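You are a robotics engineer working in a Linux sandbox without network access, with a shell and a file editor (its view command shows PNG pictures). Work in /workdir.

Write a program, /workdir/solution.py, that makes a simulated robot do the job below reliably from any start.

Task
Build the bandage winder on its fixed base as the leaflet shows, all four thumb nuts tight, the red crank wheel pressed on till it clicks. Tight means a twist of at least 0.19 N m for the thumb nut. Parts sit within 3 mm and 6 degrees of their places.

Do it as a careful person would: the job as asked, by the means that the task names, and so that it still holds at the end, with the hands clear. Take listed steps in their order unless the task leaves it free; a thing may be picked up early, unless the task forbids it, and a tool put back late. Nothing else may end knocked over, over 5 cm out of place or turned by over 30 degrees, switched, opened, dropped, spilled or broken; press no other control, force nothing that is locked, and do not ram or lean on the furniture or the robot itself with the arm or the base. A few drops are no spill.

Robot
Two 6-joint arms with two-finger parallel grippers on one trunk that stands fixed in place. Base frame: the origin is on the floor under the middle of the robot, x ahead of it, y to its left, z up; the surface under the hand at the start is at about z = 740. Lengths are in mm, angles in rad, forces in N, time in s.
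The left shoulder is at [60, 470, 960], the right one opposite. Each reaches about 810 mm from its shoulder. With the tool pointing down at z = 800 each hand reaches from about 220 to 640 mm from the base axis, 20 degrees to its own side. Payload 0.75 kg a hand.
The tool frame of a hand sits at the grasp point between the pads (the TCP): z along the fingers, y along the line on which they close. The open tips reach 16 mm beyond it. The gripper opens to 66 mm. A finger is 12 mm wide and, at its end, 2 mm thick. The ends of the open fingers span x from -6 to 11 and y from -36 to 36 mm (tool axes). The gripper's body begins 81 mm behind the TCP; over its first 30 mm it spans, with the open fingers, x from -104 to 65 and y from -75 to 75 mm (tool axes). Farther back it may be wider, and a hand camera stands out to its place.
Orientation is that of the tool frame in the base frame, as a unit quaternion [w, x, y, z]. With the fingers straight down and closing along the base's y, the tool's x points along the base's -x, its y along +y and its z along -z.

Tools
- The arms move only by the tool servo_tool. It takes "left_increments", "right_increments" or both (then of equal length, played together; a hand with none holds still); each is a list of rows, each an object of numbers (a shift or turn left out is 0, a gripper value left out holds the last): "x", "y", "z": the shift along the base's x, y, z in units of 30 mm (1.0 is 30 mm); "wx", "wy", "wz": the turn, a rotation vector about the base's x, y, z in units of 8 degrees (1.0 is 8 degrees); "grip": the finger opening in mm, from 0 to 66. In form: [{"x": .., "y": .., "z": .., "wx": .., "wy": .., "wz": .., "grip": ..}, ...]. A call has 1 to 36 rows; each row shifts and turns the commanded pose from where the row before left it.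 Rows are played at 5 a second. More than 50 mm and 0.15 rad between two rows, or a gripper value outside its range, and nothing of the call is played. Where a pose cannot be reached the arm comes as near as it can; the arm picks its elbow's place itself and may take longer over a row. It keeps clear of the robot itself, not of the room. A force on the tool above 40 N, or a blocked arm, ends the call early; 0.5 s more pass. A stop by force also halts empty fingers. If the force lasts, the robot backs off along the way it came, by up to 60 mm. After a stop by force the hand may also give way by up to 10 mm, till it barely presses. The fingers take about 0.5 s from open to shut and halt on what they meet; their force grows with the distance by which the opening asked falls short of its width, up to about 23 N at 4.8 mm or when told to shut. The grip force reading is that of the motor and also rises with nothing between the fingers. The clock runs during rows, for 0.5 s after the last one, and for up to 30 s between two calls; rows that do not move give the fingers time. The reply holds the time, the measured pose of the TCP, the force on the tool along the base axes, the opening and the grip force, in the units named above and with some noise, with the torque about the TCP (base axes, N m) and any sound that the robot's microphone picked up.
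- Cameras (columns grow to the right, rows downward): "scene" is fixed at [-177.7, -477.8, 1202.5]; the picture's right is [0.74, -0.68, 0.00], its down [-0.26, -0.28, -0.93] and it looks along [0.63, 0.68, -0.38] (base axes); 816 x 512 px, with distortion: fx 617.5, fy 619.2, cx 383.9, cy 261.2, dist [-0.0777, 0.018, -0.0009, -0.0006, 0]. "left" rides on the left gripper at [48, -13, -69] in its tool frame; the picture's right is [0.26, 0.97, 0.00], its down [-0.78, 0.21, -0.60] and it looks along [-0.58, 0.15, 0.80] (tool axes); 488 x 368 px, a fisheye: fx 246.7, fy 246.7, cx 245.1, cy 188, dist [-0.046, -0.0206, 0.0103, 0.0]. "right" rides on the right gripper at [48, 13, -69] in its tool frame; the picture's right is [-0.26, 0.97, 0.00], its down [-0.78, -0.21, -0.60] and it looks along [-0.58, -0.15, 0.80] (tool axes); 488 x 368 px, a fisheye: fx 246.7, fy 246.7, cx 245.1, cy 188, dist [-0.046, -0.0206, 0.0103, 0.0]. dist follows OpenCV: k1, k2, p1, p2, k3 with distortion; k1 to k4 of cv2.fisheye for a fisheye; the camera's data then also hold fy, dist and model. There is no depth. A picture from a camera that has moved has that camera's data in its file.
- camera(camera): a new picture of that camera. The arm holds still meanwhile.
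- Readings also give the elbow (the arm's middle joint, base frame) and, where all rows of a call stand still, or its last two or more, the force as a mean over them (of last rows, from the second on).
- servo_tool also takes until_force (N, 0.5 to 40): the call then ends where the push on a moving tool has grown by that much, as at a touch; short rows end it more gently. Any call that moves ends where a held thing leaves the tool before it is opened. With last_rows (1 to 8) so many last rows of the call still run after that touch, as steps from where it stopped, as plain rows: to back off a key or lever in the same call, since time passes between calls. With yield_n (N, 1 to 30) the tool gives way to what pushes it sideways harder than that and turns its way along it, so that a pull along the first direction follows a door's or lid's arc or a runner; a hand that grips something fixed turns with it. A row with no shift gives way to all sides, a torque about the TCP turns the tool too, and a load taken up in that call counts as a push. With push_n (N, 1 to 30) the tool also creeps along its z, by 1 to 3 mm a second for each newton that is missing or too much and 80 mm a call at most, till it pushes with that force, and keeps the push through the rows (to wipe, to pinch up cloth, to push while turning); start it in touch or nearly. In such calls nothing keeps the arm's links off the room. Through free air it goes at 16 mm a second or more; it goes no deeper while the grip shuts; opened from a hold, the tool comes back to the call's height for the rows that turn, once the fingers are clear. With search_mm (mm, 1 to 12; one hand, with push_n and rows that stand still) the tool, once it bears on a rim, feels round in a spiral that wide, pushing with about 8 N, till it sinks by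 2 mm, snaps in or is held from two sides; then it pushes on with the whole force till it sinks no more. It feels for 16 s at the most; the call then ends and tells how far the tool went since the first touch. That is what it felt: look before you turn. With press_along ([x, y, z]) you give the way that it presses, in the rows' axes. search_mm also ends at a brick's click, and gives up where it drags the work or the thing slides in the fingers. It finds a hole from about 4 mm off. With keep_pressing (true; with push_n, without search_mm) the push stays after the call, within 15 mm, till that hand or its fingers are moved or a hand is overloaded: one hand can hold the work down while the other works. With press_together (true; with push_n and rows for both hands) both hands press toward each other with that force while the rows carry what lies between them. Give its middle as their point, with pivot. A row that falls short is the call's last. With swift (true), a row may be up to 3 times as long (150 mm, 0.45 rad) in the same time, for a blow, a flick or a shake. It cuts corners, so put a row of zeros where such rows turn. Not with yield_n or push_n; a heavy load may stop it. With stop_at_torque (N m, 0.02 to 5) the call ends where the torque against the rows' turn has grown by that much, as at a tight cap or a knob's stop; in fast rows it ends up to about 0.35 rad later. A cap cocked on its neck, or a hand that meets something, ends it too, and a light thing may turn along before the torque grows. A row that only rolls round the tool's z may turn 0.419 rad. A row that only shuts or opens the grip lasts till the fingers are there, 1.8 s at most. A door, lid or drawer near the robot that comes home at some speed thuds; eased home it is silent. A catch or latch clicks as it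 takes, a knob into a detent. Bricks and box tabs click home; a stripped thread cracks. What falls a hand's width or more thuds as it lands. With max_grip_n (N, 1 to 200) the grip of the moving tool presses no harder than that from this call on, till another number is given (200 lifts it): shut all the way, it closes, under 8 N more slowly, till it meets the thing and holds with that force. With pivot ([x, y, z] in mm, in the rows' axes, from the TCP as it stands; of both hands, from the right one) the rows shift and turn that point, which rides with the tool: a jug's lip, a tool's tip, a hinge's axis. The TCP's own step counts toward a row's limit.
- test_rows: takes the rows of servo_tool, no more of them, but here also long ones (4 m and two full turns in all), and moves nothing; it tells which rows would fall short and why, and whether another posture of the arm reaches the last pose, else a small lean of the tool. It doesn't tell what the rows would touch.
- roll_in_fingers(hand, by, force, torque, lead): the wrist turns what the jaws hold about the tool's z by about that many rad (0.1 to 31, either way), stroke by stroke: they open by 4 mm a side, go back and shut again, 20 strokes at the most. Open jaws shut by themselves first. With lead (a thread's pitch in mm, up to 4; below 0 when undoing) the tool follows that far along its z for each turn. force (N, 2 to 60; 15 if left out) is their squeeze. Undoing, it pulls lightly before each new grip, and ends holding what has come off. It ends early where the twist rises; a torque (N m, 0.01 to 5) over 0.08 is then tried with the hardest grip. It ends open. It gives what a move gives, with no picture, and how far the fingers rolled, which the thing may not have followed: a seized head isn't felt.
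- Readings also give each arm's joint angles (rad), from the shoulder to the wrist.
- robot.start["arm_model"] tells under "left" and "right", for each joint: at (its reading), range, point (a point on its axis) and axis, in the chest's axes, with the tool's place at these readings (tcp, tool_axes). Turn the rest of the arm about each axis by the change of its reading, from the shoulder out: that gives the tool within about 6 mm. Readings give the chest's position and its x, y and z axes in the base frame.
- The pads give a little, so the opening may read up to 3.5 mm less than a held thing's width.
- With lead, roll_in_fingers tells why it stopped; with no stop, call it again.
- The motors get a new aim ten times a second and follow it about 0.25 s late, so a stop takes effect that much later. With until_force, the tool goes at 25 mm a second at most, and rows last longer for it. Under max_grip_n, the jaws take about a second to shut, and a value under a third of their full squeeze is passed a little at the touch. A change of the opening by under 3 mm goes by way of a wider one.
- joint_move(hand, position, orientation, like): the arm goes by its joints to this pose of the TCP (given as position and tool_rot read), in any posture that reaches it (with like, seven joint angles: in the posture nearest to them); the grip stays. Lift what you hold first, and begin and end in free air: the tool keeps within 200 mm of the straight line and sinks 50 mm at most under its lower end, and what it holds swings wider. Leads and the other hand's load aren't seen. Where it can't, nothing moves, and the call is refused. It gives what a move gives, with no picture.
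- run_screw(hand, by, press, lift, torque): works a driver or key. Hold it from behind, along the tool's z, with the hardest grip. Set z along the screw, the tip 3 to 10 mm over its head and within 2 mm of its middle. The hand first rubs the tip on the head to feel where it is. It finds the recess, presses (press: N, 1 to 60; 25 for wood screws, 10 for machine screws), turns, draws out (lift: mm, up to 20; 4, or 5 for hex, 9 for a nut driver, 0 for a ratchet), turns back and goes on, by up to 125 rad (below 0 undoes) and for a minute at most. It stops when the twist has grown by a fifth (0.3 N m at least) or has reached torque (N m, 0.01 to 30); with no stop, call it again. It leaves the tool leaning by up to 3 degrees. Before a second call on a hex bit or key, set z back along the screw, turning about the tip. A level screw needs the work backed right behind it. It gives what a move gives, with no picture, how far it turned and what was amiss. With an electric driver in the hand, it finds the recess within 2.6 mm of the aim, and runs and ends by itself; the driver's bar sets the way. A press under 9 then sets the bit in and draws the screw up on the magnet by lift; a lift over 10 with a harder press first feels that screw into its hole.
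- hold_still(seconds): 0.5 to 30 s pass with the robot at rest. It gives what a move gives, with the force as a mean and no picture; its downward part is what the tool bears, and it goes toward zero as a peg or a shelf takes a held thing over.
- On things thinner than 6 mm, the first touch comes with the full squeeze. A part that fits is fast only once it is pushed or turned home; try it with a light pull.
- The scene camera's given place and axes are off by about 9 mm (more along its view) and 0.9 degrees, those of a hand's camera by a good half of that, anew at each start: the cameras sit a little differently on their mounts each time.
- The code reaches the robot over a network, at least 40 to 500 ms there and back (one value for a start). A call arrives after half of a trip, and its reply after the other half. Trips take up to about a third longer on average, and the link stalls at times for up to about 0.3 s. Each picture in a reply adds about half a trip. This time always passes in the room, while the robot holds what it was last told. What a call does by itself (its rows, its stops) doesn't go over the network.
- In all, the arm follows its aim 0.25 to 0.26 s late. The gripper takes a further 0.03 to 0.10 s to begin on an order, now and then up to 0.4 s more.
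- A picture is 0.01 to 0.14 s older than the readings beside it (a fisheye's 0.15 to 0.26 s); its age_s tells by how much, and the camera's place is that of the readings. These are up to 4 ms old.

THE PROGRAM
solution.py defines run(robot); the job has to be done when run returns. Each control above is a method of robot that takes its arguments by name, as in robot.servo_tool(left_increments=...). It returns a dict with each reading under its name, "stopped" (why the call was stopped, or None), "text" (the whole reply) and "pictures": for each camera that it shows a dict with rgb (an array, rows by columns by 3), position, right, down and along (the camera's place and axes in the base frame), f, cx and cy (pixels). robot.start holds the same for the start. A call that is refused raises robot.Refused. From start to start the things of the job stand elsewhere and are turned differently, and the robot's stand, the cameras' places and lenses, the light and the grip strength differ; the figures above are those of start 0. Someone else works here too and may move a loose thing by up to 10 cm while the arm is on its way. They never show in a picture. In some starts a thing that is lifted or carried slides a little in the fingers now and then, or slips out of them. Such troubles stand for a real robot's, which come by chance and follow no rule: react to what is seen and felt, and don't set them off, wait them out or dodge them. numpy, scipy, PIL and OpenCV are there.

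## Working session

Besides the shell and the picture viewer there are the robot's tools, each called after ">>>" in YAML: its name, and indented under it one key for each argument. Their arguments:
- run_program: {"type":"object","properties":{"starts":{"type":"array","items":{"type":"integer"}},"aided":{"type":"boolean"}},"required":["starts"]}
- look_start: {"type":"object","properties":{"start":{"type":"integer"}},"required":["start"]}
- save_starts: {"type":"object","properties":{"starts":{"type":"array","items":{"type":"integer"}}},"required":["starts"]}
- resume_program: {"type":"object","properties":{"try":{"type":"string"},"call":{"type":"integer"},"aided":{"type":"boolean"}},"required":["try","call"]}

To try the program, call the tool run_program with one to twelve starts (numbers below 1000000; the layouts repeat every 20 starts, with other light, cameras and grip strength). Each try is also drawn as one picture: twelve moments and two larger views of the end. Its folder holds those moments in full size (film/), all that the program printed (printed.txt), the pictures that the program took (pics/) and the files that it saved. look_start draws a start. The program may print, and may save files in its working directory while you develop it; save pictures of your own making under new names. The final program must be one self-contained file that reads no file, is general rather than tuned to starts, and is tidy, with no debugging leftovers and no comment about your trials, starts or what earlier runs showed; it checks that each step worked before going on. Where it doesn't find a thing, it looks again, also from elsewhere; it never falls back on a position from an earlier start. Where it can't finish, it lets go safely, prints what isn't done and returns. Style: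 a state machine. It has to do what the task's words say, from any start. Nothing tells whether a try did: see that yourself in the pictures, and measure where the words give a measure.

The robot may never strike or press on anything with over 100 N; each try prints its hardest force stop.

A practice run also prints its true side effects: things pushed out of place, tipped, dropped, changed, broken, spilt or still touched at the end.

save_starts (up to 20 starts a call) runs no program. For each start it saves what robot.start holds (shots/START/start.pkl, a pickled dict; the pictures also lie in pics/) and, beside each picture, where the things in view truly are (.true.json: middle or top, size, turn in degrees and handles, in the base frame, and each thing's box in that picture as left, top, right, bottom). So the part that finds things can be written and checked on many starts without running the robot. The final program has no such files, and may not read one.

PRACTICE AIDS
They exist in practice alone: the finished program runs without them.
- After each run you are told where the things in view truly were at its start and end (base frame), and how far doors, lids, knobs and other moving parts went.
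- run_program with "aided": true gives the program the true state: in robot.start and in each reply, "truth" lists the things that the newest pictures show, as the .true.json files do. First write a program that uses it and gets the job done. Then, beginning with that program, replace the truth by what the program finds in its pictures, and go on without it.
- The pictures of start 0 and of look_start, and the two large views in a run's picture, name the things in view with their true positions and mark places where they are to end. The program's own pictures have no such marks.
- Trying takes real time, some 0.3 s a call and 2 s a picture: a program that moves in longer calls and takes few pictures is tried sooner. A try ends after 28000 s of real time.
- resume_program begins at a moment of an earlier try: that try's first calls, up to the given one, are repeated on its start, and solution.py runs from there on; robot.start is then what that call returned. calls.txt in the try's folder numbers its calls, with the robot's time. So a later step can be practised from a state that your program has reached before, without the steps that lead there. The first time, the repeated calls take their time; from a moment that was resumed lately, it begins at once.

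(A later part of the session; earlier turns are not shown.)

>>> run_program:
  starts: [0,1,3,8,11,14,16,19]
  aided: true

```text
start 0: the program ran to its end; ended at 409 s after 150 calls; force stops 1, the hardest at 41 N; side effects: none; picture: runs/013_start0/film.png
truly, at the start (base frame, mm): winder cheek middle [579.0, 133.0, 768.0], turned 4.0 degrees; brass bearing middle [460.0, 528.0, 750.0], turned 5.0 degrees; clamp bar middle [458.0, -147.0, 746.0], turned -112.0 degrees; winder cheek middle [405.0, -42.0, 768.0], turned -77.0 degrees; brass bearing middle [625.0, 318.0, 750.0], turned 18.0 degrees; clamp bar middle [358.0, 37.0, 746.0], turned 95.0 degrees; guide roller middle [347.0, 379.0, 760.0], turned 3.0 degrees; guide roller middle [387.0, 382.0, 760.0], turned 3.0 degrees; guide roller middle [427.0, 384.0, 760.0], turned 3.0 degrees; winder spindle middle [468.0, 376.0, 761.0], turned 3.0 degrees; thumb nut middle [527.0, -19.0, 748.0], turned -173.0 degrees; thumb nut middle [497.0, 29.0, 748.0], turned -110.0 degrees; thumb nut middle [377.0, -239.0, 748.0], turned -173.0 degrees; thumb nut middle [496.0, -222.0, 748.0], turned -153.0 degrees; crank wheel middle [278.0, 433.0, 762.0], turned -98.0 degrees; round face mask middle [425.0, -335.0, 767.0], turned 90.0 degrees
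truly, at the end (base frame, mm): winder cheek middle [439.0, 240.0, 786.0], turned -90.0 degrees; brass bearing middle [460.0, 528.0, 750.0], turned 5.0 degrees; clamp bar middle [458.0, -147.0, 746.0], turned -112.0 degrees; winder cheek middle [440.0, 100.0, 786.0], turned -90.0 degrees; brass bearing middle [625.0, 318.0, 750.0], turned 18.0 degrees; clamp bar middle [358.0, 37.0, 746.0], turned 95.0 degrees; guide roller middle [347.0, 379.0, 760.0], turned 3.0 degrees; guide roller middle [387.0, 382.0, 760.0], turned 3.0 degrees; guide roller middle [427.0, 384.0, 760.0], turned 3.0 degrees; winder spindle middle [468.0, 376.0, 761.0], turned 3.0 degrees; thumb nut middle [527.0, -19.0, 748.0], turned -173.0 degrees; thumb nut middle [497.0, 29.0, 748.0], turned -110.0 degrees; thumb nut middle [377.0, -239.0, 748.0], turned -173.0 degrees; thumb nut middle [496.0, -222.0, 748.0], turned -153.0 degrees; crank wheel middle [278.0, 433.0, 762.0], turned -98.0 degrees; notched rest middle [408.0, 383.0, 751.0], turned -87.0 degrees

start 1: the program ran to its end; ended at 497 s after 169 calls; force stops 0; side effects: bw cheek is still touched; picture: runs/013_start1/film.png
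truly, at the start (base frame, mm): winder cheek middle [523.0, -33.0, 768.0], turned 71.0 degrees; brass bearing middle [379.0, 291.0, 750.0], turned -46.0 degrees; clamp bar middle [491.0, -152.0, 746.0], turned -85.0 degrees; winder cheek middle [472.0, -98.0, 768.0], turned -86.0 degrees; brass bearing middle [733.0, 336.0, 750.0], turned -84.0 degrees; clamp bar middle [590.0, -260.0, 746.0], turned 57.0 degrees; guide roller middle [480.0, 333.0, 760.0], turned 11.0 degrees; guide roller middle [519.0, 341.0, 760.0], turned 11.0 degrees; guide roller middle [559.0, 348.0, 760.0], turned 11.0 degrees; winder spindle middle [600.0, 346.0, 761.0], turned 11.0 degrees; thumb nut middle [446.0, -293.0, 748.0], turned -47.0 degrees; thumb nut middle [474.0, -242.0, 748.0], turned 99.0 degrees; thumb nut middle [337.0, -153.0, 748.0], turned -103.0 degrees; thumb nut middle [322.0, 239.0, 748.0], turned 65.0 degrees; crank wheel middle [334.0, 491.0, 762.0], turned 118.0 degrees; solution cup middle [380.0, -385.0, 758.0], turned -90.0 degrees
truly, at the end (base frame, mm): winder cheek middle [489.0, 51.0, 809.0], turned -90.0 degrees; brass bearing middle [379.0, 291.0, 750.0], turned -46.0 degrees; clamp bar middle [491.0, -152.0, 746.0], turned -85.0 degrees; winder cheek middle [491.0, 189.0, 786.0], turned -90.0 degrees; brass bearing middle [733.0, 336.0, 750.0], turned -84.0 degrees; clamp bar middle [590.0, -260.0, 746.0], turned 57.0 degrees; guide roller middle [480.0, 333.0, 760.0], turned 11.0 degrees; thumb nut middle [446.0, -293.0, 748.0], turned -47.0 degrees; thumb nut middle [474.0, -242.0, 748.0], turned 99.0 degrees; thumb nut middle [337.0, -153.0, 748.0], turned -103.0 degrees; thumb nut middle [322.0, 239.0, 748.0], turned 65.0 degrees; crank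 wheel middle [334.0, 491.0, 762.0], turned 118.0 degrees; solution cup middle [380.0, -385.0, 758.0], turned -90.0 degrees; bandage winder leaflet middle [777.0, 62.0, 873.0], turned -81.0 degrees; tank seal middle [380.0, -480.0, 747.0], turned -90.0 degrees; notched rest middle [540.0, 345.0, 751.0], turned -79.0 degrees

start 3: the program ran to its end; ended at 312 s after 102 calls; force stops 3, the hardest at 52 N; side effects: bw roller is still touched; picture: runs/013_start3/film.png
truly, at the start (base frame, mm): winder cheek middle [582.0, 126.0, 768.0], turned -179.0 degrees; brass bearing middle [293.0, 140.0, 750.0], turned -139.0 degrees; clamp bar middle [453.0, -226.0, 746.0], turned -87.0 degrees; winder cheek middle [442.0, -151.0, 768.0], turned -107.0 degrees; brass bearing middle [402.0, -85.0, 750.0], turned 176.0 degrees; clamp bar middle [500.0, -282.0, 746.0], turned 84.0 degrees; guide roller middle [399.0, 315.0, 760.0], turned 0.0 degrees; guide roller middle [439.0, 315.0, 760.0], turned 0.0 degrees; guide roller middle [479.0, 315.0, 760.0], turned 0.0 degrees; winder spindle middle [519.0, 305.0, 761.0], turned 0.0 degrees; thumb nut middle [318.0, -103.0, 748.0], turned 166.0 degrees; thumb nut middle [434.0, -336.0, 748.0], turned 179.0 degrees; thumb nut middle [280.0, -236.0, 748.0], turned 44.0 degrees; thumb nut middle [332.0, -292.0, 748.0], turned -128.0 degrees; crank wheel middle [591.0, 310.0, 762.0], turned -2.0 degrees; notched rest middle [460.0, 315.0, 751.0], turned -90.0 degrees
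truly, at the end (base frame, mm): winder cheek middle [441.0, 140.0, 786.0], turned -90.0 degrees; brass bearing middle [293.0, 140.0, 750.0], turned -139.0 degrees; clamp bar middle [453.0, -226.0, 746.0], turned -87.0 degrees; winder cheek middle [440.0, 0.0, 786.0], turned -90.0 degrees; brass bearing middle [402.0, -85.0, 750.0], turned 176.0 degrees; clamp bar middle [500.0, -282.0, 746.0], turned 84.0 degrees; guide roller middle [398.0, 315.0, 760.0], turned 0.0 degrees; guide roller middle [295.0, 262.0, 754.0], turned 169.0 degrees; guide roller middle [478.0, 315.0, 760.0], turned 0.0 degrees; winder spindle middle [518.0, 305.0, 761.0], turned 0.0 degrees; thumb nut middle [318.0, -103.0, 748.0], turned 166.0 degrees; thumb nut middle [434.0, -336.0, 748.0], turned 179.0 degrees; thumb nut middle [280.0, -236.0, 748.0], turned 44.0 degrees; thumb nut middle [332.0, -292.0, 748.0], turned -128.0 degrees; crank wheel middle [591.0, 310.0, 762.0], turned -2.0 degrees; notched rest middle [459.0, 315.0, 751.0], turned -90.0 degrees

start 8: the program ran to its end; ended at 521 s after 166 calls; force stops 0; side effects: bw roller is still touched; picture: runs/013_start8/film.png
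truly, at the start (base frame, mm): winder cheek middle [509.0, -87.0, 768.0], turned -76.0 degrees; brass bearing middle [345.0, 300.0, 750.0], turned 17.0 degrees; clamp bar middle [687.0, 126.0, 746.0], turned 3.0 degrees; winder cheek middle [604.0, -161.0, 768.0], turned -104.0 degrees; brass bearing middle [464.0, 459.0, 750.0], turned 91.0 degrees; clamp bar middle [569.0, -325.0, 746.0], turned -115.0 degrees; guide roller middle [440.0, 350.0, 760.0], turned -8.0 degrees; guide roller middle [480.0, 345.0, 760.0], turned -8.0 degrees; guide roller middle [519.0, 339.0, 760.0], turned -8.0 degrees; winder spindle middle [557.0, 324.0, 761.0], turned -8.0 degrees; thumb nut middle [359.0, 96.0, 748.0], turned 105.0 degrees; thumb nut middle [356.0, 253.0, 748.0], turned 178.0 degrees; thumb nut middle [363.0, -23.0, 748.0], turned -13.0 degrees; thumb nut middle [415.0, -239.0, 748.0], turned -64.0 degrees; crank wheel middle [662.0, 264.0, 762.0], turned -123.0 degrees; notched rest middle [500.0, 342.0, 751.0], turned -98.0 degrees
truly, at the end (base frame, mm): winder cheek middle [539.0, 141.0, 786.0], turned -90.0 degrees; brass bearing middle [345.0, 300.0, 750.0], turned 17.0 degrees; clamp bar middle [687.0, 126.0, 746.0], turned 3.0 degrees; winder cheek middle [539.0, 0.0, 786.0], turned -90.0 degrees; brass bearing middle [464.0, 459.0, 750.0], turned 91.0 degrees; clamp bar middle [569.0, -325.0, 746.0], turned -115.0 degrees; guide roller middle [514.0, 69.0, 814.0], turned 19.0 degrees; guide roller middle [480.0, 345.0, 760.0], turned -8.0 degrees; guide roller middle [519.0, 339.0, 760.0], turned -8.0 degrees; winder spindle middle [557.0, 324.0, 761.0], turned -8.0 degrees; thumb nut middle [359.0, 96.0, 748.0], turned 105.0 degrees; thumb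 nut middle [356.0, 253.0, 748.0], turned 178.0 degrees; thumb nut middle [363.0, -23.0, 748.0], turned -13.0 degrees; thumb nut middle [415.0, -239.0, 748.0], turned -64.0 degrees; crank wheel middle [662.0, 264.0, 762.0], turned -123.0 degrees; notched rest middle [500.0, 342.0, 751.0], turned -98.0 degrees

start 11: the program ran to its end; ended at 403 s after 148 calls; force stops 1, the hardest at 40 N; side effects: bw roller is still touched; bw roller is still touched; picture: runs/013_start11/film.png
truly, at the start (base frame, mm): winder cheek middle [570.0, -16.0, 768.0], turned 83.0 degrees; brass bearing middle [287.0, 217.0, 750.0], turned -172.0 degrees; clamp bar middle [526.0, -171.0, 746.0], turned 72.0 degrees; winder cheek middle [445.0, -92.0, 768.0], turned -90.0 degrees; brass bearing middle [312.0, 96.0, 750.0], turned -11.0 degrees; clamp bar middle [354.0, -260.0, 746.0], turned 97.0 degrees; guide roller middle [467.0, 322.0, 760.0], turned 20.0 degrees; guide roller middle [505.0, 336.0, 760.0], turned 20.0 degrees; guide roller middle [542.0, 350.0, 760.0], turned 20.0 degrees; winder spindle middle [583.0, 354.0, 761.0], turned 20.0 degrees; thumb nut middle [324.0, 39.0, 748.0], turned -39.0 degrees; thumb nut middle [384.0, -180.0, 748.0], turned 23.0 degrees; thumb nut middle [544.0, -258.0, 748.0], turned -48.0 degrees; thumb nut middle [330.0, -103.0, 748.0], turned 25.0 degrees; crank wheel middle [529.0, 498.0, 762.0], turned 97.0 degrees; notched rest middle [524.0, 343.0, 751.0], turned -70.0 degrees
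truly, at the end (base frame, mm): winder cheek middle [489.0, 50.0, 786.0], turned -90.0 degrees; brass bearing middle [287.0, 217.0, 750.0], turned -172.0 degrees; clamp bar middle [526.0, -171.0, 746.0], turned 72.0 degrees; winder cheek middle [489.0, 190.0, 786.0], turned -90.0 degrees; brass bearing middle [312.0, 96.0, 750.0], turned -11.0 degrees; clamp bar middle [354.0, -260.0, 746.0], turned 97.0 degrees; guide roller middle [362.0, 254.0, 760.0], turned 1.0 degrees; guide roller middle [367.0, 252.0, 747.0], turned -179.0 degrees; guide roller middle [542.0, 350.0, 760.0], turned 20.0 degrees; winder spindle middle [583.0, 354.0, 761.0], turned 20.0 degrees; thumb nut middle [324.0, 39.0, 748.0], turned -39.0 degrees; thumb nut middle [384.0, -180.0, 748.0], turned 23.0 degrees; thumb nut middle [544.0, -258.0, 748.0], turned -48.0 degrees; thumb nut middle [330.0, -103.0, 748.0], turned 25.0 degrees; crank wheel middle [529.0, 498.0, 762.0], turned 97.0 degrees; notched rest middle [524.0, 343.0, 751.0], turned -70.0 degrees

start 14: the program ran to its end; ended at 457 s after 158 calls; force stops 1, the hardest at 40 N; side effects: bw roller is still touched; picture: runs/013_start14/film.png
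truly, at the start (base frame, mm): winder cheek middle [472.0, -32.0, 768.0], turned 118.0 degrees; brass bearing middle [399.0, 532.0, 750.0], turned 103.0 degrees; clamp bar middle [659.0, -92.0, 746.0], turned 44.0 degrees; winder cheek middle [490.0, -103.0, 768.0], turned -88.0 degrees; brass bearing middle [620.0, 398.0, 750.0], turned -49.0 degrees; clamp bar middle [644.0, -262.0, 746.0], turned 14.0 degrees; guide roller middle [423.0, 390.0, 760.0], turned 6.0 degrees; guide roller middle [463.0, 394.0, 760.0], turned 6.0 degrees; guide roller middle [502.0, 398.0, 760.0], turned 6.0 degrees; winder spindle middle [543.0, 392.0, 761.0], turned 6.0 degrees; thumb nut middle [342.0, 148.0, 748.0], turned 142.0 degrees; thumb nut middle [357.0, -140.0, 748.0], turned -2.0 degrees; thumb nut middle [399.0, -245.0, 748.0], turned -40.0 degrees; thumb nut middle [327.0, 19.0, 748.0], turned 171.0 degrees; crank wheel middle [323.0, 262.0, 762.0], turned -81.0 degrees; notched rest middle [483.0, 396.0, 751.0], turned -84.0 degrees
truly, at the end (base frame, mm): winder cheek middle [489.0, 49.0, 786.0], turned -90.0 degrees; brass bearing middle [399.0, 532.0, 750.0], turned 103.0 degrees; clamp bar middle [659.0, -92.0, 746.0], turned 44.0 degrees; winder cheek middle [490.0, 190.0, 786.0], turned -90.0 degrees; brass bearing middle [620.0, 398.0, 750.0], turned -49.0 degrees; clamp bar middle [644.0, -262.0, 746.0], turned 14.0 degrees; guide roller middle [296.0, 76.0, 747.0], turned -179.0 degrees; guide roller middle [267.0, 79.0, 747.0], turned 1.0 degrees; guide roller middle [503.0, 398.0, 760.0], turned 6.0 degrees; winder spindle middle [543.0, 392.0, 761.0], turned 6.0 degrees; thumb nut middle [357.0, -140.0, 748.0], turned -2.0 degrees; thumb nut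 middle [399.0, -245.0, 748.0], turned -40.0 degrees; thumb nut middle [327.0, 19.0, 748.0], turned 171.0 degrees; crank wheel middle [323.0, 262.0, 762.0], turned -81.0 degrees; solution cup middle [380.0, -385.0, 758.0], turned -90.0 degrees; tank seal middle [380.0, -480.0, 747.0], turned -90.0 degrees

start 16: the program ran to its end; ended at 455 s after 148 calls; force stops 1, the hardest at 48 N; side effects: none; picture: runs/013_start16/film.png
truly, at the start (base frame, mm): winder cheek middle [360.0, -91.0, 768.0], turned -107.0 degrees; brass bearing middle [323.0, 246.0, 750.0], turned -131.0 degrees; clamp bar middle [577.0, 36.0, 746.0], turned 162.0 degrees; winder cheek middle [642.0, -126.0, 768.0], turned -105.0 degrees; brass bearing middle [614.0, 150.0, 750.0], turned 68.0 degrees; clamp bar middle [485.0, -305.0, 746.0], turned -69.0 degrees; guide roller middle [416.0, 330.0, 760.0], turned 13.0 degrees; guide roller middle [455.0, 339.0, 760.0], turned 13.0 degrees; guide roller middle [494.0, 348.0, 760.0], turned 13.0 degrees; winder spindle middle [535.0, 347.0, 761.0], turned 13.0 degrees; thumb nut middle [297.0, 154.0, 748.0], turned 51.0 degrees; thumb nut middle [351.0, -231.0, 748.0], turned -2.0 degrees; thumb nut middle [482.0, -173.0, 748.0], turned 88.0 degrees; thumb nut middle [297.0, 30.0, 748.0], turned 46.0 degrees; crank wheel middle [320.0, 386.0, 762.0], turned -11.0 degrees; notched rest middle [475.0, 344.0, 751.0], turned -77.0 degrees
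truly, at the end (base frame, mm): winder cheek middle [440.0, 141.0, 786.0], turned -90.0 degrees; brass bearing middle [323.0, 246.0, 750.0], turned -131.0 degrees; clamp bar middle [577.0, 36.0, 746.0], turned 162.0 degrees; winder cheek middle [440.0, 0.0, 786.0], turned -90.0 degrees; brass bearing middle [614.0, 150.0, 750.0], turned 68.0 degrees; clamp bar middle [485.0, -305.0, 746.0], turned -69.0 degrees; guide roller middle [374.0, 293.0, 747.0], turned -179.0 degrees; guide roller middle [455.0, 339.0, 760.0], turned 13.0 degrees; guide roller middle [494.0, 348.0, 760.0], turned 13.0 degrees; winder spindle middle [535.0, 347.0, 761.0], turned 13.0 degrees; thumb nut middle [297.0, 154.0, 748.0], turned 51.0 degrees; thumb nut middle [351.0, -231.0, 748.0], turned -2.0 degrees; thumb nut middle [297.0, 30.0, 748.0], turned 46.0 degrees; crank wheel middle [320.0, 386.0, 762.0], turned -11.0 degrees; notched rest middle [475.0, 344.0, 751.0], turned -77.0 degrees; solution cup middle [330.0, -435.0, 758.0], turned -90.0 degrees

start 19: the program ran to its end; ended at 412 s after 151 calls; force stops 0; side effects: bw roller is still touched; bw roller does not stay where it was left; picture: runs/013_start19/film.png
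truly, at the start (base frame, mm): winder cheek middle [535.0, -67.0, 768.0], turned -76.0 degrees; brass bearing middle [611.0, 192.0, 750.0], turned 130.0 degrees; clamp bar middle [470.0, -210.0, 746.0], turned -90.0 degrees; winder cheek middle [539.0, -158.0, 768.0], turned -76.0 degrees; brass bearing middle [302.0, 234.0, 750.0], turned -87.0 degrees; clamp bar middle [381.0, -328.0, 746.0], turned -116.0 degrees; guide roller middle [396.0, 275.0, 760.0], turned 2.0 degrees; guide roller middle [436.0, 276.0, 760.0], turned 2.0 degrees; guide roller middle [476.0, 278.0, 760.0], turned 2.0 degrees; winder spindle middle [516.0, 269.0, 761.0], turned 2.0 degrees; thumb nut middle [263.0, -90.0, 748.0], turned 145.0 degrees; thumb nut middle [309.0, 99.0, 748.0], turned -12.0 degrees; thumb nut middle [340.0, -127.0, 748.0], turned -103.0 degrees; thumb nut middle [268.0, 43.0, 748.0], turned 36.0 degrees; crank wheel middle [321.0, 345.0, 762.0], turned 1.0 degrees; notched rest middle [457.0, 277.0, 751.0], turned -88.0 degrees
truly, at the end (base frame, mm): winder cheek middle [440.0, 0.0, 786.0], turned -90.0 degrees; brass bearing middle [611.0, 192.0, 750.0], turned 130.0 degrees; clamp bar middle [470.0, -210.0, 746.0], turned -90.0 degrees; winder cheek middle [439.0, 140.0, 786.0], turned -90.0 degrees; brass bearing middle [302.0, 234.0, 750.0], turned -87.0 degrees; clamp bar middle [381.0, -328.0, 746.0], turned -116.0 degrees; guide roller middle [396.0, 275.0, 760.0], turned 2.0 degrees; guide roller middle [417.0, 72.0, 865.0], turned -1.0 degrees; winder spindle middle [516.0, 269.0, 761.0], turned 2.0 degrees; thumb nut middle [263.0, -90.0, 748.0], turned 145.0 degrees; thumb nut middle [309.0, 99.0, 748.0], turned -12.0 degrees; thumb nut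 middle [340.0, -127.0, 748.0], turned -103.0 degrees; thumb nut middle [268.0, 43.0, 748.0], turned 36.0 degrees; crank wheel middle [321.0, 345.0, 762.0], turned 1.0 degrees; notched rest middle [457.0, 277.0, 751.0], turned -88.0 degrees; solution cup middle [330.0, -435.0, 758.0], turned -90.0 degrees
```

```bash
cd /workdir; grep -v -e identify -e anchor -e " load " runs/013_start3/notes.txt | cut -c1-170; for i in 19 8; do echo == $i; sed -n '/STATE choose roller 1/,$p' runs/013_start$i/notes.txt | cut -c1-170 | head -40; done
```

```text
[0] STATE survey left cheek 0 2
[22] unseen ['roller'] [434.84  70.49]
[22] STATE choose left cheek 65 25
[22] route left cheek 1.35 left True False [576.73 141.22 794.42] [ 0.01 -0.56 -0.83]
[23] STATE pick left cheek 39 26
[25]   seen loose [-0.48  0.26  0.    0.    0.   -0.18]
[27]   near 0.76 [ 0.59 -0.1  -0.18 -0.04 -0.05  0.17]
[29]   at [-0.55  0.95  0.2   0.39 -0.08  0.23]
[30]   width 15.6 23.8
[31] STATE carry left cheek 90 28
[31]   seating 0.29
[33]   look 0.4 0.64 15.6 [  0.5    1.25 102.57   0.5    2.02 102.93]
[33] STATE insert left cheek 97 32
[35]   look 0.54 0.76 15.6 [-1.57 -0.07 87.49 -1.58  1.33 86.96]
[36]   down [-0.92  0.96 71.15 -0.92  0.84 71.45]
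[37]   look 0.53 0.8 15.6 [-1.03  0.85 71.19 -1.03  0.69 71.47]
[37] STATE push_home left cheek 110 40
[38]   home [-0.18  0.54  1.   -0.18  0.28  0.8 ]
[39]   look 0.67 0.69 15.6 [ 0.36  0.26  0.83  0.36 -0.6   0.49]
[39] STATE release left cheek 118 42
[42]   mounted 0.64 0.76 [ 0.07  0.55  0.35  0.07 -0.52  0.56]
[42] STATE choose right cheek 125 44
[42] route right cheek 0.69 right True False [ 419.83 -144.87  792.1 ] [ 0.33 -0.1  -0.94]
[43] STATE pick right cheek 72 45
[46]   seen loose [0.17 0.11 0.   0.   0.   0.09]
[48]   near 0.59 [-1.72  3.15  1.1   0.2   0.12  0.21]
[50]   at [ 0.19 -1.45  1.   -0.13  0.11 -0.37]
[51]   width 15.4 23.9
[52] STATE carry right cheek 157 49
[52]   seating 0.3
[54]   look 0.34 0.9 15.4 [ -0.64   1.09 103.75  -0.65   0.68 105.17]
[54] STATE insert right cheek 161 52
[56]   look 0.34 0.91 15.4 [ 0.33 -0.28 87.87  0.33 -0.57 87.18]
[57]   down [ 0.81  2.   77.15  0.8   2.63 78.26]
[58]   rubbed [ 4.51  3.49 76.38  4.48  4.82 78.92]
[59]   look 0.32 0.9 15.3 [ 4.16  4.49 77.33  4.16  5.09 78.1 ]
[60]   rubbed [ 2.91  1.61 76.13  2.89  2.9  78.1 ]
[61]   look 0.43 0.92 15.3 [ 2.67  2.01 77.26  2.67  2.31 78.01]
[64]   look 0.39 0.88 15.3 [ 0.86  0.72 86.72  0.86  1.02 86.24]
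[65]   down [-0.48  0.07 73.06 -0.49  0.15 73.8 ]
[66]   look 0.4 0.92 15.3 [-0.25 -0.08 73.03 -0.25  0.2  73.66]
[66] STATE push_home right cheek 206 69
[67]   home [0.66 0.6  0.45 0.66 0.1  1.13]
[68]   look 0.39 0.82 15.3 [ 0.83 -0.03  0.33  0.83  0.14  1.29]
[68] STATE release right cheek 213 72
[71]   mounted 0.57 0.74 [ 0.76 -0.15  0.37  0.75  0.06  0.86]
[71] STATE choose roller 1 221 74
[71] route roller 1 0.48 left True False [433.3  320.14 771.  ] [-0.  0. -1.]
[73] STATE pick roller 1 134 75
[75]   seen loose [ 0.23 -0.06  0.    0.    0.   -0.42]
[77]   near 0.45 [-0.7  -1.13 -1.09  0.21  0.19 -0.42]
[79]   at [ 1.68 -0.39  1.42 -0.16 -0.45 -0.16]
[80]   width 11.0 24.0
[81] STATE carry roller 1 252 78
[81]   seating 0.14
[83]   look 0.48 0.83 11.0 [ 2.18  0.81 71.07  1.78  0.81 70.68]
[83] STATE insert roller 1 257 80
[85]   look 0.4 0.87 11.0 [-0.36  1.59 44.83 -1.53  1.56 42.37]
[86]   down [ 0.57 -1.12 26.43  0.5  -1.12 25.77]
[87]   look 0.0 0.73 11.0 [ 0.7  -1.21 26.43  0.62 -1.21 25.74]
[87] TROUBLE the roller is not in the fingers as it should be
[87] STATE recover roller 1 268 86
[88] STATE stop_over roller 1 273 86
[88] stopover 0.71 [290. 260. 740.] 0.0
[90]   look 0.46 0.0 10.9 
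[92] TROUBLE the left arm was stopped: stopped in row 6 (left hand): the force on the tool passed its limit at 52 N (the readings are from after the stop); the commanded 
[92] STATE recover roller 1 285 88
[93] STATE stop_over roller 1 288 88
[93] stopover 0.71 [290. 260. 740.] 0.0
[95]   look 0.46 0.0 10.9 
[97] TROUBLE the left arm was stopped: stopped in row 4 (left hand): the force on the tool passed its limit at 45 N (the readings are from after the stop); the commanded 
[97] STATE recover roller 1 298 91
[98] STATE stop_over roller 1 301 91
[98] stopover 0.71 [290. 260. 740.] 0.0
[100]   look 0.45 0.0 11.3 
[102] TROUBLE the left arm was stopped: stopped in row 5 (left hand): the force on the tool passed its limit at 45 N (the readings are from after the stop); the commanded
== 19
[104] STATE choose roller 1 303 103
[104] route roller 1 0.48 left True False [437.36 280.06 771.  ] [-0.  0. -1.]
[105] STATE pick roller 1 255 105
[107] identify roller [0.63] [437. 276.] 0.95 0.71
[107] identify roller [0.0, 0.0, 0.0] [518. 279.] 0.72 0.0
[107]   seen loose [-0.01 -0.1   0.    0.    0.   -0.2 ]
[109]   near 0.35 [-0.31 -0.49 -0.22  0.04  0.03  0.04]
[111]   at [ 0.28  0.12 -0.26  0.05 -0.13  0.04]
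[112]   width 12.9 25.7
[113] STATE carry roller 1 330 108
[113]   seating 0.14
[115] load [0.36 0.36 0.35 0.34 0.22 0.32 0.21 0.3  0.36] [-0.81 -0.05 -0.71  0.01  0.54 -0.17]
[115]   look 0.36 0.85 12.9 [ 1.69  0.36 73.87  1.62  0.35 72.52]
[115] STATE insert roller 1 335 110
[117] load [0.36 0.36 0.24 0.41 0.38 0.4  0.35 0.38 0.36] [ 0.07 -0.06 -0.63  0.   -1.11  0.17]
[117]   look 0.42 0.7 12.9 [ 0.3  -0.42 43.22  1.21 -0.44 45.34]
[118]   down [ 0.46  1.11 25.34  0.02  1.11 25.24]
[119] load [0.26 0.26 0.25 0.17 0.22 0.16 0.2  0.15 0.26] [ 0.   -0.02  0.01  0.    0.02  0.06]
[119]   look 0.0 0.82 12.9 [ 0.63  1.11 25.24  0.18  1.11 25.12]
[119] TROUBLE the roller is not in the fingers as it should be
[119] STATE recover roller 1 345 116
[120] STATE stop_over roller 1 350 116
[120] stopover 0.43 [590. 410. 740.] 0.0
[122] load [0.36 0.36 0.35 0.34 0.22 0.33 0.2  0.27 0.36] [ 0.11  0.01  0.28 -0.    0.16  0.01]
[122]   look 0.36 0.0 12.9 
[124]   down [-4.    0.84 -7.56 -0.23  0.98 -0.02]
[127] STATE choose roller 1 366 119
[127] route roller 1 0.29 left True False [592.89 411.84 751.  ] [-0.  0. -1.]
[127] STATE pick roller 1 366 120
[129] identify roller [0.5] [593. 408.] 0.95 0.73
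[129]   seen loose [-0.05 -0.1   0.    0.    0.   -0.16]
[131]   near 0.0 [-0.46 -1.13 -0.68  0.08 -0.07 -0.13]
[131] TROUBLE the roller is not where it was
[131] STATE recover roller 1 374 121
[134] STATE choose roller 1 378 122
[134] route roller 1 0.29 left True False [592.85 411.7  751.  ] [-0.  0. -1.]
[134] STATE pick roller 1 378 123
[136] identify roller [0.5] [593. 408.] 0.96 0.74
[136]   seen loose [-0.01  0.06  0.    0.    0.   -0.03]
[138]   near 0.0 [-1.08 -0.55 -1.32  0.23  0.26 -0.14]
== 8
[116] STATE choose roller 1 375 97
[116] route roller 1 0.76 left True False [476.8  336.2  770.19] [ 0.03  0.17 -0.98]
[118] STATE pick roller 1 306 99
[120] identify roller [0.37] [478. 342.] 0.99 0.27
[120] identify roller [0.0, 0.0] [597. 324.] 0.83 0.06
[120]   seen unseen [-78.38  11.55   0.     0.     0.    -0.03]
[120] TROUBLE the roller is not where it was
[120] STATE recover roller 1 394 100
[123] identify roller [0.28, 0.0, 0.0] [439. 347.] 0.77 0.24
[123] STATE choose roller 1 401 102
[123] route roller 1 0.77 left True False [516.44 330.27 770.19] [ 0.03  0.17 -0.98]
[123] STATE pick roller 1 401 103
[125] identify roller [0.31] [517. 336.] 1.0 0.22
[125] identify roller [0.53] [438. 347.] 0.77 0.58
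[125] identify roller [0.0, 0.0] [597. 324.] 0.73 0.07
[125]   seen unseen [-118.06   17.54    0.      0.      0.      0.04]
[125] TROUBLE the roller is not where it was
[125] STATE recover roller 1 407 105
[128] identify roller [0.0, 0.0] [597. 324.] 0.79 0.06
[128] STATE choose roller 1 413 106
[128] route roller 1 0.57 left True False [437.05 342.15 770.19] [ 0.03  0.17 -0.98]
[128] STATE pick roller 1 413 106
[130] identify roller [0.7] [438. 348.] 1.0 0.74
[130] identify roller [0.0, 0.0] [597. 324.] 0.85 0.05
[130]   seen loose [ 0.01 -0.05  0.    0.    0.   -0.01]
[132]   near 0.63 [ 1.63 -0.53  0.37 -0.23 -0.18 -0.1 ]
[134]   at [-1.19 -0.2  -0.72  0.03  0.2   0.1 ]
[135]   width 12.8 31.0
[136] STATE carry roller 1 431 108
[136]   seating 0.37
[139] load [0.4  0.41 0.39 0.4  0.32 0.3  0.28 0.17 0.4 ] [ 0.09 -0.08 -0.26  0.05  0.36 -0.08]
[139]   look 0.39 0.47 12.8 [-0.19 -0.9  73.04 -0.72 -0.9  72.25]
[139] STATE insert roller 1 442 110
[141] load [0.35 0.35 0.34 0.35 0.25 0.28 0.23 0.21 0.35] [-0.02  0.03 -0.03  0.03  0.07 -0.03]
[141]   look 0.35 0.69 12.8 [ 2.6   1.07 43.23  3.15  1.07 43.44]
[142]   down [ 2.75 -1.03 33.96  1.69 -1.04 32.54]
[143]   rubbed [ 0.61  1.19 22.81 -0.46  1.19 23.41]
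[144] load [0.11 0.09 0.07 0.04 0.06 0.08 0.04 0.12 0.16] [  0.03   0.01  -0.6    0.   -12.91  -0.04]
[144]   look 0.0 0.84 12.8 [ 0.7   1.16 22.75 -0.38  1.15 23.28]
[144] TROUBLE the roller is not in the fingers as it should be
```

```bash
cd /workdir; wc -l src/*.py dev/*.py; cat src/a_geometry.py src/b_models.py
```

```text
   276 src/a_geometry.py
    83 src/b_models.py
   273 src/c_vision.py
   241 src/d_arm.py
   294 src/e_world.py
   192 src/f_plan.py
   259 src/g_job.py
    14 dev/base.py
    26 dev/cam.py
    11 dev/crop.py
    11 dev/e1.py
    36 dev/e2.py
    29 dev/e3.py
    41 dev/harness.py
    31 dev/lib0.py
    22 dev/lib1.py
    10 dev/mont.py
    44 dev/shapes.py
    96 dev/tools.py
    17 dev/x1.py
    23 dev/x2.py
    17 dev/x3.py
    14 dev/x4.py
    24 dev/x5.py
     3 dev/x6.py
  2087 total
"""Builds the bandage winder on its fixed base with two soft arms and their hand cameras.

Lengths are in mm.  A pose is a 4 x 4 matrix.  The motors' readings miss the true hand by several
degrees, so every step is steered by fitting solid models of the parts to the hand pictures.
"""
import functools
import itertools
from collections import namedtuple
from types import SimpleNamespace

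import cv2
import numpy as np
from scipy.ndimage import find_objects
from scipy.spatial import ConvexHull
from scipy.spatial.transform import Rotation

# ---------------------------------------------------------------------------------------------
# Poses
# ---------------------------------------------------------------------------------------------
DEG = np.pi / 180


def pose(position=(0, 0, 0), rotation=None):
    T = np.eye(4)
    T[:3, 3] = position
    if rotation is not None:
        T[:3, :3] = rotation
    return T


def shift(x=0.0, y=0.0, z=0.0):
    return pose((x, y, z))


def rotation(vector):
    return cv2.Rodrigues(np.asarray(vector, float))[0]


def rotation_vector(R):
    return Rotation.from_matrix(R[:3, :3]).as_rotvec()


def spin(axis, angles):
    """The turn about an axis by an angle in rad, or one turn for each of many angles."""
    i, j = (("xyz".index(axis) + k) % 3 for k in (1, 2))
    T = np.tile(np.eye(4), np.shape(angles) + (1, 1))
    T[..., i, i] = T[..., j, j] = np.cos(angles)
    T[..., j, i], T[..., i, j] = np.sin(angles), -np.sin(angles)
    return T


def turn(axis, degrees):
    return spin(axis, np.asarray(degrees) * DEG)


def twist(x):
    """The pose of a small motion: a shift x[:3] and a rotation vector x[3:]."""
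    return pose(x[:3], rotation(x[3:6]))


def adjoint(T):
    """Takes a twist in the frame T to the outer frame."""
    R, (x, y, z) = T[:3, :3], T[:3, 3]
    return np.block([[R, np.array([[0, -z, y], [z, 0, -x], [-y, x, 0]]) @ R], [np.zeros((3, 3)), R]])


def inv(T):
    return np.linalg.inv(T)


def apply(T, points):
    """Points moved by a pose, or by each of many poses."""
    return np.asarray(points, float) @ np.swapaxes(T[..., :3, :3], -1, -2) + (T[:3, 3] if T.ndim == 2 else T[:, None, :3, 3])


def gap(A, B):
    """What takes A to B: the shift of the origin and the rotation vector, both in outer axes."""
    return np.r_[B[:3, 3] - A[:3, 3], rotation_vector(B[:3, :3] @ A[:3, :3].T)]


def moved(T, step):
    """The inverse of gap: moved(A, gap(A, B)) is B."""
    return pose(T[:3, 3] + step[:3], rotation(step[3:]) @ T[:3, :3])


def heading(T):
    return np.arctan2(T[1, 0], T[0, 0]) / DEG


def flat(x, y, z, yaw=0.0):
    return shift(x, y, z) @ turn("z", yaw)


def norm(v):
    return float(np.linalg.norm(v))


def wrap(degrees, period=360.0):
    return (degrees + period / 2) % period - period / 2


def ramp(x, low, high):
    """0 at low, 1 at high."""
    return np.clip((x - low) / (high - low), 0, 1)


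def sigmas(mm, degrees):
    """Standard deviations of a twist."""
    return np.r_[np.ones(3) * mm, np.ones(3) * np.asarray(degrees) * DEG]


def on_table(mm, degrees):
    return sigmas((mm, mm, 0), (0, 0, degrees))


DOWN = turn("y", 180)       # the tool pointing down, its camera toward the robot


# ---------------------------------------------------------------------------------------------
# Solid models: unions of convex solids, each of one material
# ---------------------------------------------------------------------------------------------
MATERIALS = ("other", "brown", "label", "steel", "blue", "wood", "brass", "cream", "red", "black",
             "finger", "hole")
MATERIAL = {name: i for i, name in enumerate(MATERIALS)}
GLOSSY = [MATERIAL[name] for name in ("brown", "blue", "wood")]     # these mirror at a glancing angle


class Solid:
    def __init__(self, points, material):
        self.points = np.asarray(points, float)
        self.material = MATERIAL[material]
        hull = ConvexHull(self.points)
        self.planes = hull.equations[np.unique(hull.equations.round(5) + 0.0, axis=0, return_index=True)[1]]
        edges, faces = [], []
        for i, (corners, neighbours) in enumerate(zip(hull.simplices, hull.neighbors)):
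            for k, j in enumerate(neighbours):
                if j > i and hull.equations[i, :3] @ hull.equations[j, :3] < 0.9999:
                    edges.append(np.delete(corners, k))
                    faces.append(hull.equations[[i, j]])
        self.edges, self.faces = np.array(edges), np.array(faces)
        self.triangles = self.points[hull.simplices]

    def skin(self, spacing):
        """Points all over the surface."""
        points = [self.points]
        for corners in self.triangles:
            n = int(np.linalg.norm(corners - np.roll(corners, 1, axis=0), axis=1).max() / spacing) + 1
            points.append(np.array([(i, j, n - i - j) for i in range(n + 1) for j in range(n + 1 - i)]) @ corners / n)
        return np.vstack(points)


def box(xs, ys, zs, material):
    return Solid(list(itertools.product(xs, ys, zs)), material)


def rod(axis, span, radius, material, at=(0, 0), sides=16):
    """A prism along an axis; at is its middle in the two other axes, radius may differ by end."""
    angles = (np.arange(sides) + 0.5) * 2 * np.pi / sides
    ring = np.c_[np.cos(angles), np.sin(angles)] * 2 / (1 + np.cos(np.pi / sides))
    ends = zip(span, np.ones(2) * radius)
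    return Solid(np.vstack([np.insert(ring * r + at, "xyz".index(axis), s, axis=1) for s, r in ends]), material)


class Model:
    def __init__(self, *solids):
        self.solids = solids
        first = np.cumsum([0] + [len(s.points) for s in solids])
        self.points = np.vstack([s.points for s in solids])
        self.edges = np.vstack([s.edges + k for s, k in zip(solids, first)])
        self.faces = np.vstack([s.faces for s in solids])
        self.edge_material = np.concatenate([[s.material] * len(s.edges) for s in solids])
        self.sharp = np.sum(self.faces[:, 0, :3] * self.faces[:, 1, :3], axis=1) < 0.6
        self.middles = np.array([s.points.mean(axis=0) for s in solids])
        self.radii = np.array([np.linalg.norm(s.points - m, axis=1).max() for s, m in zip(solids, self.middles)])
        self.middle = (self.points.min(axis=0) + self.points.max(axis=0)) / 2
        self.radius = np.linalg.norm(self.points - self.middle, axis=1).max()
        skin = np.vstack([s.skin(7) for s in solids])
        self.skin = skin[np.unique(np.rint(skin / 6), axis=0, return_index=True)[1]]

    def cast(self, origin, rays):
        """Distance, material and normal where rays from origin (model axes) first meet the model."""
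        depth = np.full(len(rays), np.inf)
        material = np.zeros(len(rays), int)
        normal = np.zeros((len(rays), 3))
        to_middle = self.middles - origin
        near = np.sum(to_middle ** 2, axis=1) - (rays @ to_middle.T) ** 2 < self.radii ** 2
        for solid, chosen in zip(self.solids, near.T):
            index = np.flatnonzero(chosen)
            if not len(index):
                continue
            slope = rays[index] @ solid.planes[:, :3].T
            t = -(solid.planes[:, :3] @ origin + solid.planes[:, 3]) / np.where(slope == 0, 1e-12, slope)
            entering = np.where(slope < 0, t, -np.inf)
            face = entering.argmax(axis=1)
            enter = entering.max(axis=1)
            hit = (enter < np.where(slope >= 0, t, np.inf).min(axis=1)) & (enter > 0) & (enter < depth[index])
            index = index[hit]
            depth[index], material[index], normal[index] = enter[hit], solid.material, solid.planes[face[hit], :3]
        return depth, material, normal


# ---------------------------------------------------------------------------------------------
# What is believed of all poses: a Kalman filter over a tree of frames
# ---------------------------------------------------------------------------------------------
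class Belief:
    """Unknowns of unit scale with their covariance.  Each Frame owns six of them."""

    def __init__(self):
        self.x, self.P, self.stamp = np.zeros(0), np.zeros((0, 0)), 0

    def claim(self):
        count = len(self.x)
        self.x, self.P = np.pad(self.x, (0, 6)), np.pad(self.P, (0, 6))
        self.P[count:, count:] = np.eye(6)
        return slice(count, count + 6)

    def set(self, x):
        self.x = x
        self.stamp += 1

    def forget(self, slots, keep=0.0):
        factor = np.ones(len(self.x))
        factor[slots] = keep
        self.P = self.P * np.outer(factor, factor) + np.diag(1 - factor ** 2)
        self.set(self.x * factor)

    def align(self, a, b):
        """Makes the likeliest change that brings two frames together."""
        start = self.x
        for _ in range(4):
            slopes = adjoint(inv(shift(*a.T[:3, 3]))) @ (a.slopes() - b.slopes())
            gain = self.P @ slopes.T @ inv(slopes @ self.P @ slopes.T + np.diag(sigmas(0.2, 0.1) ** 2))
            self.set(start + gain @ (gap(a.T, b.T) + slopes @ (self.x - start)))


class Frame:
    """A pose in a parent frame, uncertain by a twist; with a model, it is a body."""

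    def __init__(self, belief, model=None):
        self.belief, self.model, self.slots = belief, model, belief.claim()
        self.put(None, np.eye(4))

    def put(self, parent, T, sigma=np.zeros(6), about=None):
        """Sets the pose anew.  The twist acts in the frame about, which is T if left out."""
        self.parent, self.sigma, self.about = parent, sigma, T if about is None else about
        self.rest, self.stamp = inv(self.about) @ T, None
        self.belief.forget(self.slots)
        return self

    @property
    def offset(self):
        return self.belief.x[self.slots] * self.sigma

    @property
    def local(self):
        return self.about @ twist(self.offset) @ self.rest

    @property
    def T(self):
        if self.stamp != self.belief.stamp:
            self.stamp, self.kept = self.belief.stamp, self.parent.T @ self.local if self.parent else self.local
        return self.kept

    def own_slopes(self):
        return adjoint(self.T @ inv(self.rest))

    def slopes(self):
        """The twist of this frame, about the base frame's origin, for each unknown."""
        slopes = self.parent.slopes() if self.parent else np.zeros((6, len(self.belief.x)))
        slopes[:, self.slots] = self.own_slopes() * self.sigma
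        return slopes

    def spread(self):
        """Standard deviations of the origin and of the turn."""
        slopes = adjoint(inv(shift(*self.T[:3, 3]))) @ self.slopes()
        return np.sqrt(np.abs(np.sum(slopes @ self.belief.P * slopes, axis=1)))


# ---------------------------------------------------------------------------------------------
# The kit.  Origins lie in the middle of the underside; rollers and spindle have theirs on the axis.
# ---------------------------------------------------------------------------------------------
TABLE = 740.0
PLATE_HEIGHT = 18.0
STUD_PLACE, STUD_HEIGHT = 70.0, 77.5
CHEEK_HEIGHT, BAR_HEIGHT, NUT_HEIGHT = 56.0, 12.0, 16.0
ROLLER_SLOTS = ((-24.0, 24.0), (-48.0, 42.0), (0.0, 42.0))      # x and floor, in the leaflet's order
NOTCH_X, NOTCH_FLOOR = 37.0, 36.0
SPINDLE_HEIGHT, SPINDLE_TIP, SPINDLE_STOP = 49.0, -103.7, -88.0
WHEEL_THICKNESS = 19.0
RACK_NOTCHES, RACK_AXIS = (-60.0, -20.0, 20.0, 60.0), dict(roller=20.0, spindle=21.0)
BOTH = (-1, 1)
PAD = np.array([3.8, 0.0, 10.0])        # in the tool's axes, the middle of the patch that the fingers touch with


def holes(top):
    return [rod("z", (top - 1, top + 0.1), 3.35, "hole", (a * STUD_PLACE, 0), 12) for a in BOTH]


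def cheek_solids():
    xs = (-82.9, -52.7, -43.3, -28.7, -19.3, -4.7, 4.7, 25.2, 48.8, 82.9)
    tops = (55.9, 41.9, 55.9, 23.9, 55.9, 41.9, 55.9, 35.9, 55.9)
    return [box((a, b), (-7.87, 7.87), (0.1, top), "blue") for a, b, top in zip(xs, xs[1:], tops)] + holes(55.9)


def bearing_solids():
    yield box((-11, 11), (-11.4, 11.4), (0.1, 8), "brass")
    for a in BOTH:
        yield box((a * 5.5, a * 11), (-11.4, 11.4), (0.1, 19.2), "brass")
        for b in BOTH:
            yield box((a * 5.5, a * 15.9), (b * 8.5, b * 11.4), (0.1, 19.2), "brass")


def rack_solids():
    yield box((-17, 17), (-70, 70), (0, 3), "wood")
    for b in BOTH:
        ys = (b * 65.2, b * 74.8)
        yield box((-74.7, 74.7), ys, (0, 15.7), "wood")
        for x, a in itertools.product(RACK_NOTCHES, BOTH):
            yield box((x + a * 6, x + a * 11.8), ys, (15, 21.7), "wood")


def finger_solids(s):
    waist = [(15, s * 4.3, -30), (-16.7, s * 4.3, -30), (18.6, s * 20.8, -30), (-9, s * 20.8, -30)]
    root = [(26, s * 6, -38), (26, s * 40, -38), (31, s * 9, -55), (31, s * 42, -55), (-27, s * 7, -47),
            (24, s * 8, -81), (-34, s * 8, -81), (24, s * 42, -81), (-25, s * 42, -81)]
    tip = [(x, y, 16) for x in (9.3, -0.6) for y in (0, s * 1.7)]
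    return Solid(tip + waist, "finger"), Solid(waist + root, "finger")


def gripper_solids(s):
    yield box((-22, 20), (-55, 55), (-95, -72), "finger")
    yield box((-27, 20), (-26, 26), (-128, -93), "finger")
    yield box((-28, 28), (-28, 28), (-215, -128), "finger")
    yield box((43, 65), (s * 6, s * 24), (-89, -67), "finger")
    yield box((20, 45), (s * 10, s * 20), (-86, -78), "finger")
    for corners in (((-95, -94), (-105, -116), (-60, -136), (-49, -112)), ((-25, -108), (-55, -116), (-55, -134), (-25, -130))):
        yield Solid([(x, b * 22, z) for x, z in corners for b in BOTH], "finger")


PLATE = Model(box((-94.75, 94.75), (-99.75, 99.75), (0.5 - PLATE_HEIGHT, 0), "brown"),
              box((-89.2, -70.9), (-50.2, 50.2), (-1, 0.2), "label"),
              *[rod("z", (-1, 0.3), 3.85, "steel", (a * 45.4, b * 90.6), 12) for a in BOTH for b in BOTH],
              *[rod("z", (0, STUD_HEIGHT - 0.5), 2.9, "steel", (a * STUD_PLACE, b * STUD_PLACE), 12)
                for a in BOTH for b in BOTH])
FINGERS = {s: Model(*finger_solids(s)) for s in BOTH}
GRIPPER = {"left": Model(*gripper_solids(-1)), "right": Model(*gripper_solids(1))}
MODELS = dict(
    plate=PLATE,
    rack=Model(*rack_solids()),
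    cheek=Model(*cheek_solids()),
    bar=Model(box((-82.9, 82.9), (-7.9, 7.9), (0.1, 11.95), "wood"), *holes(11.95)),
    bearing=Model(*bearing_solids()),
    nut=Model(rod("z", (0.1, 15.85), 12.3, "black", sides=20)),
    roller=Model(rod("y", (-60, 60), 6.9, "cream"), rod("y", (-76.9, 76.9), 3.85, "steel")),
    spindle=Model(rod("y", (-54.5, 54.5), 7.3, "steel"), rod("y", (-84.5, 83.6), 5, "steel"),
                  *[rod("y", (a * 54.5, a * 57.5), 8.8, "steel") for a in BOTH],
                  rod("y", (-84.5, SPINDLE_STOP), 6.85, "steel"), rod("y", (SPINDLE_STOP, SPINDLE_TIP), 3.8, "steel")),
    wheel=Model(rod("z", (0.1, WHEEL_THICKNESS), 25.9, "red", sides=24),
                rod("z", (WHEEL_THICKNESS - 1, 44), 5.6, "black", (16.8, 0))))
```

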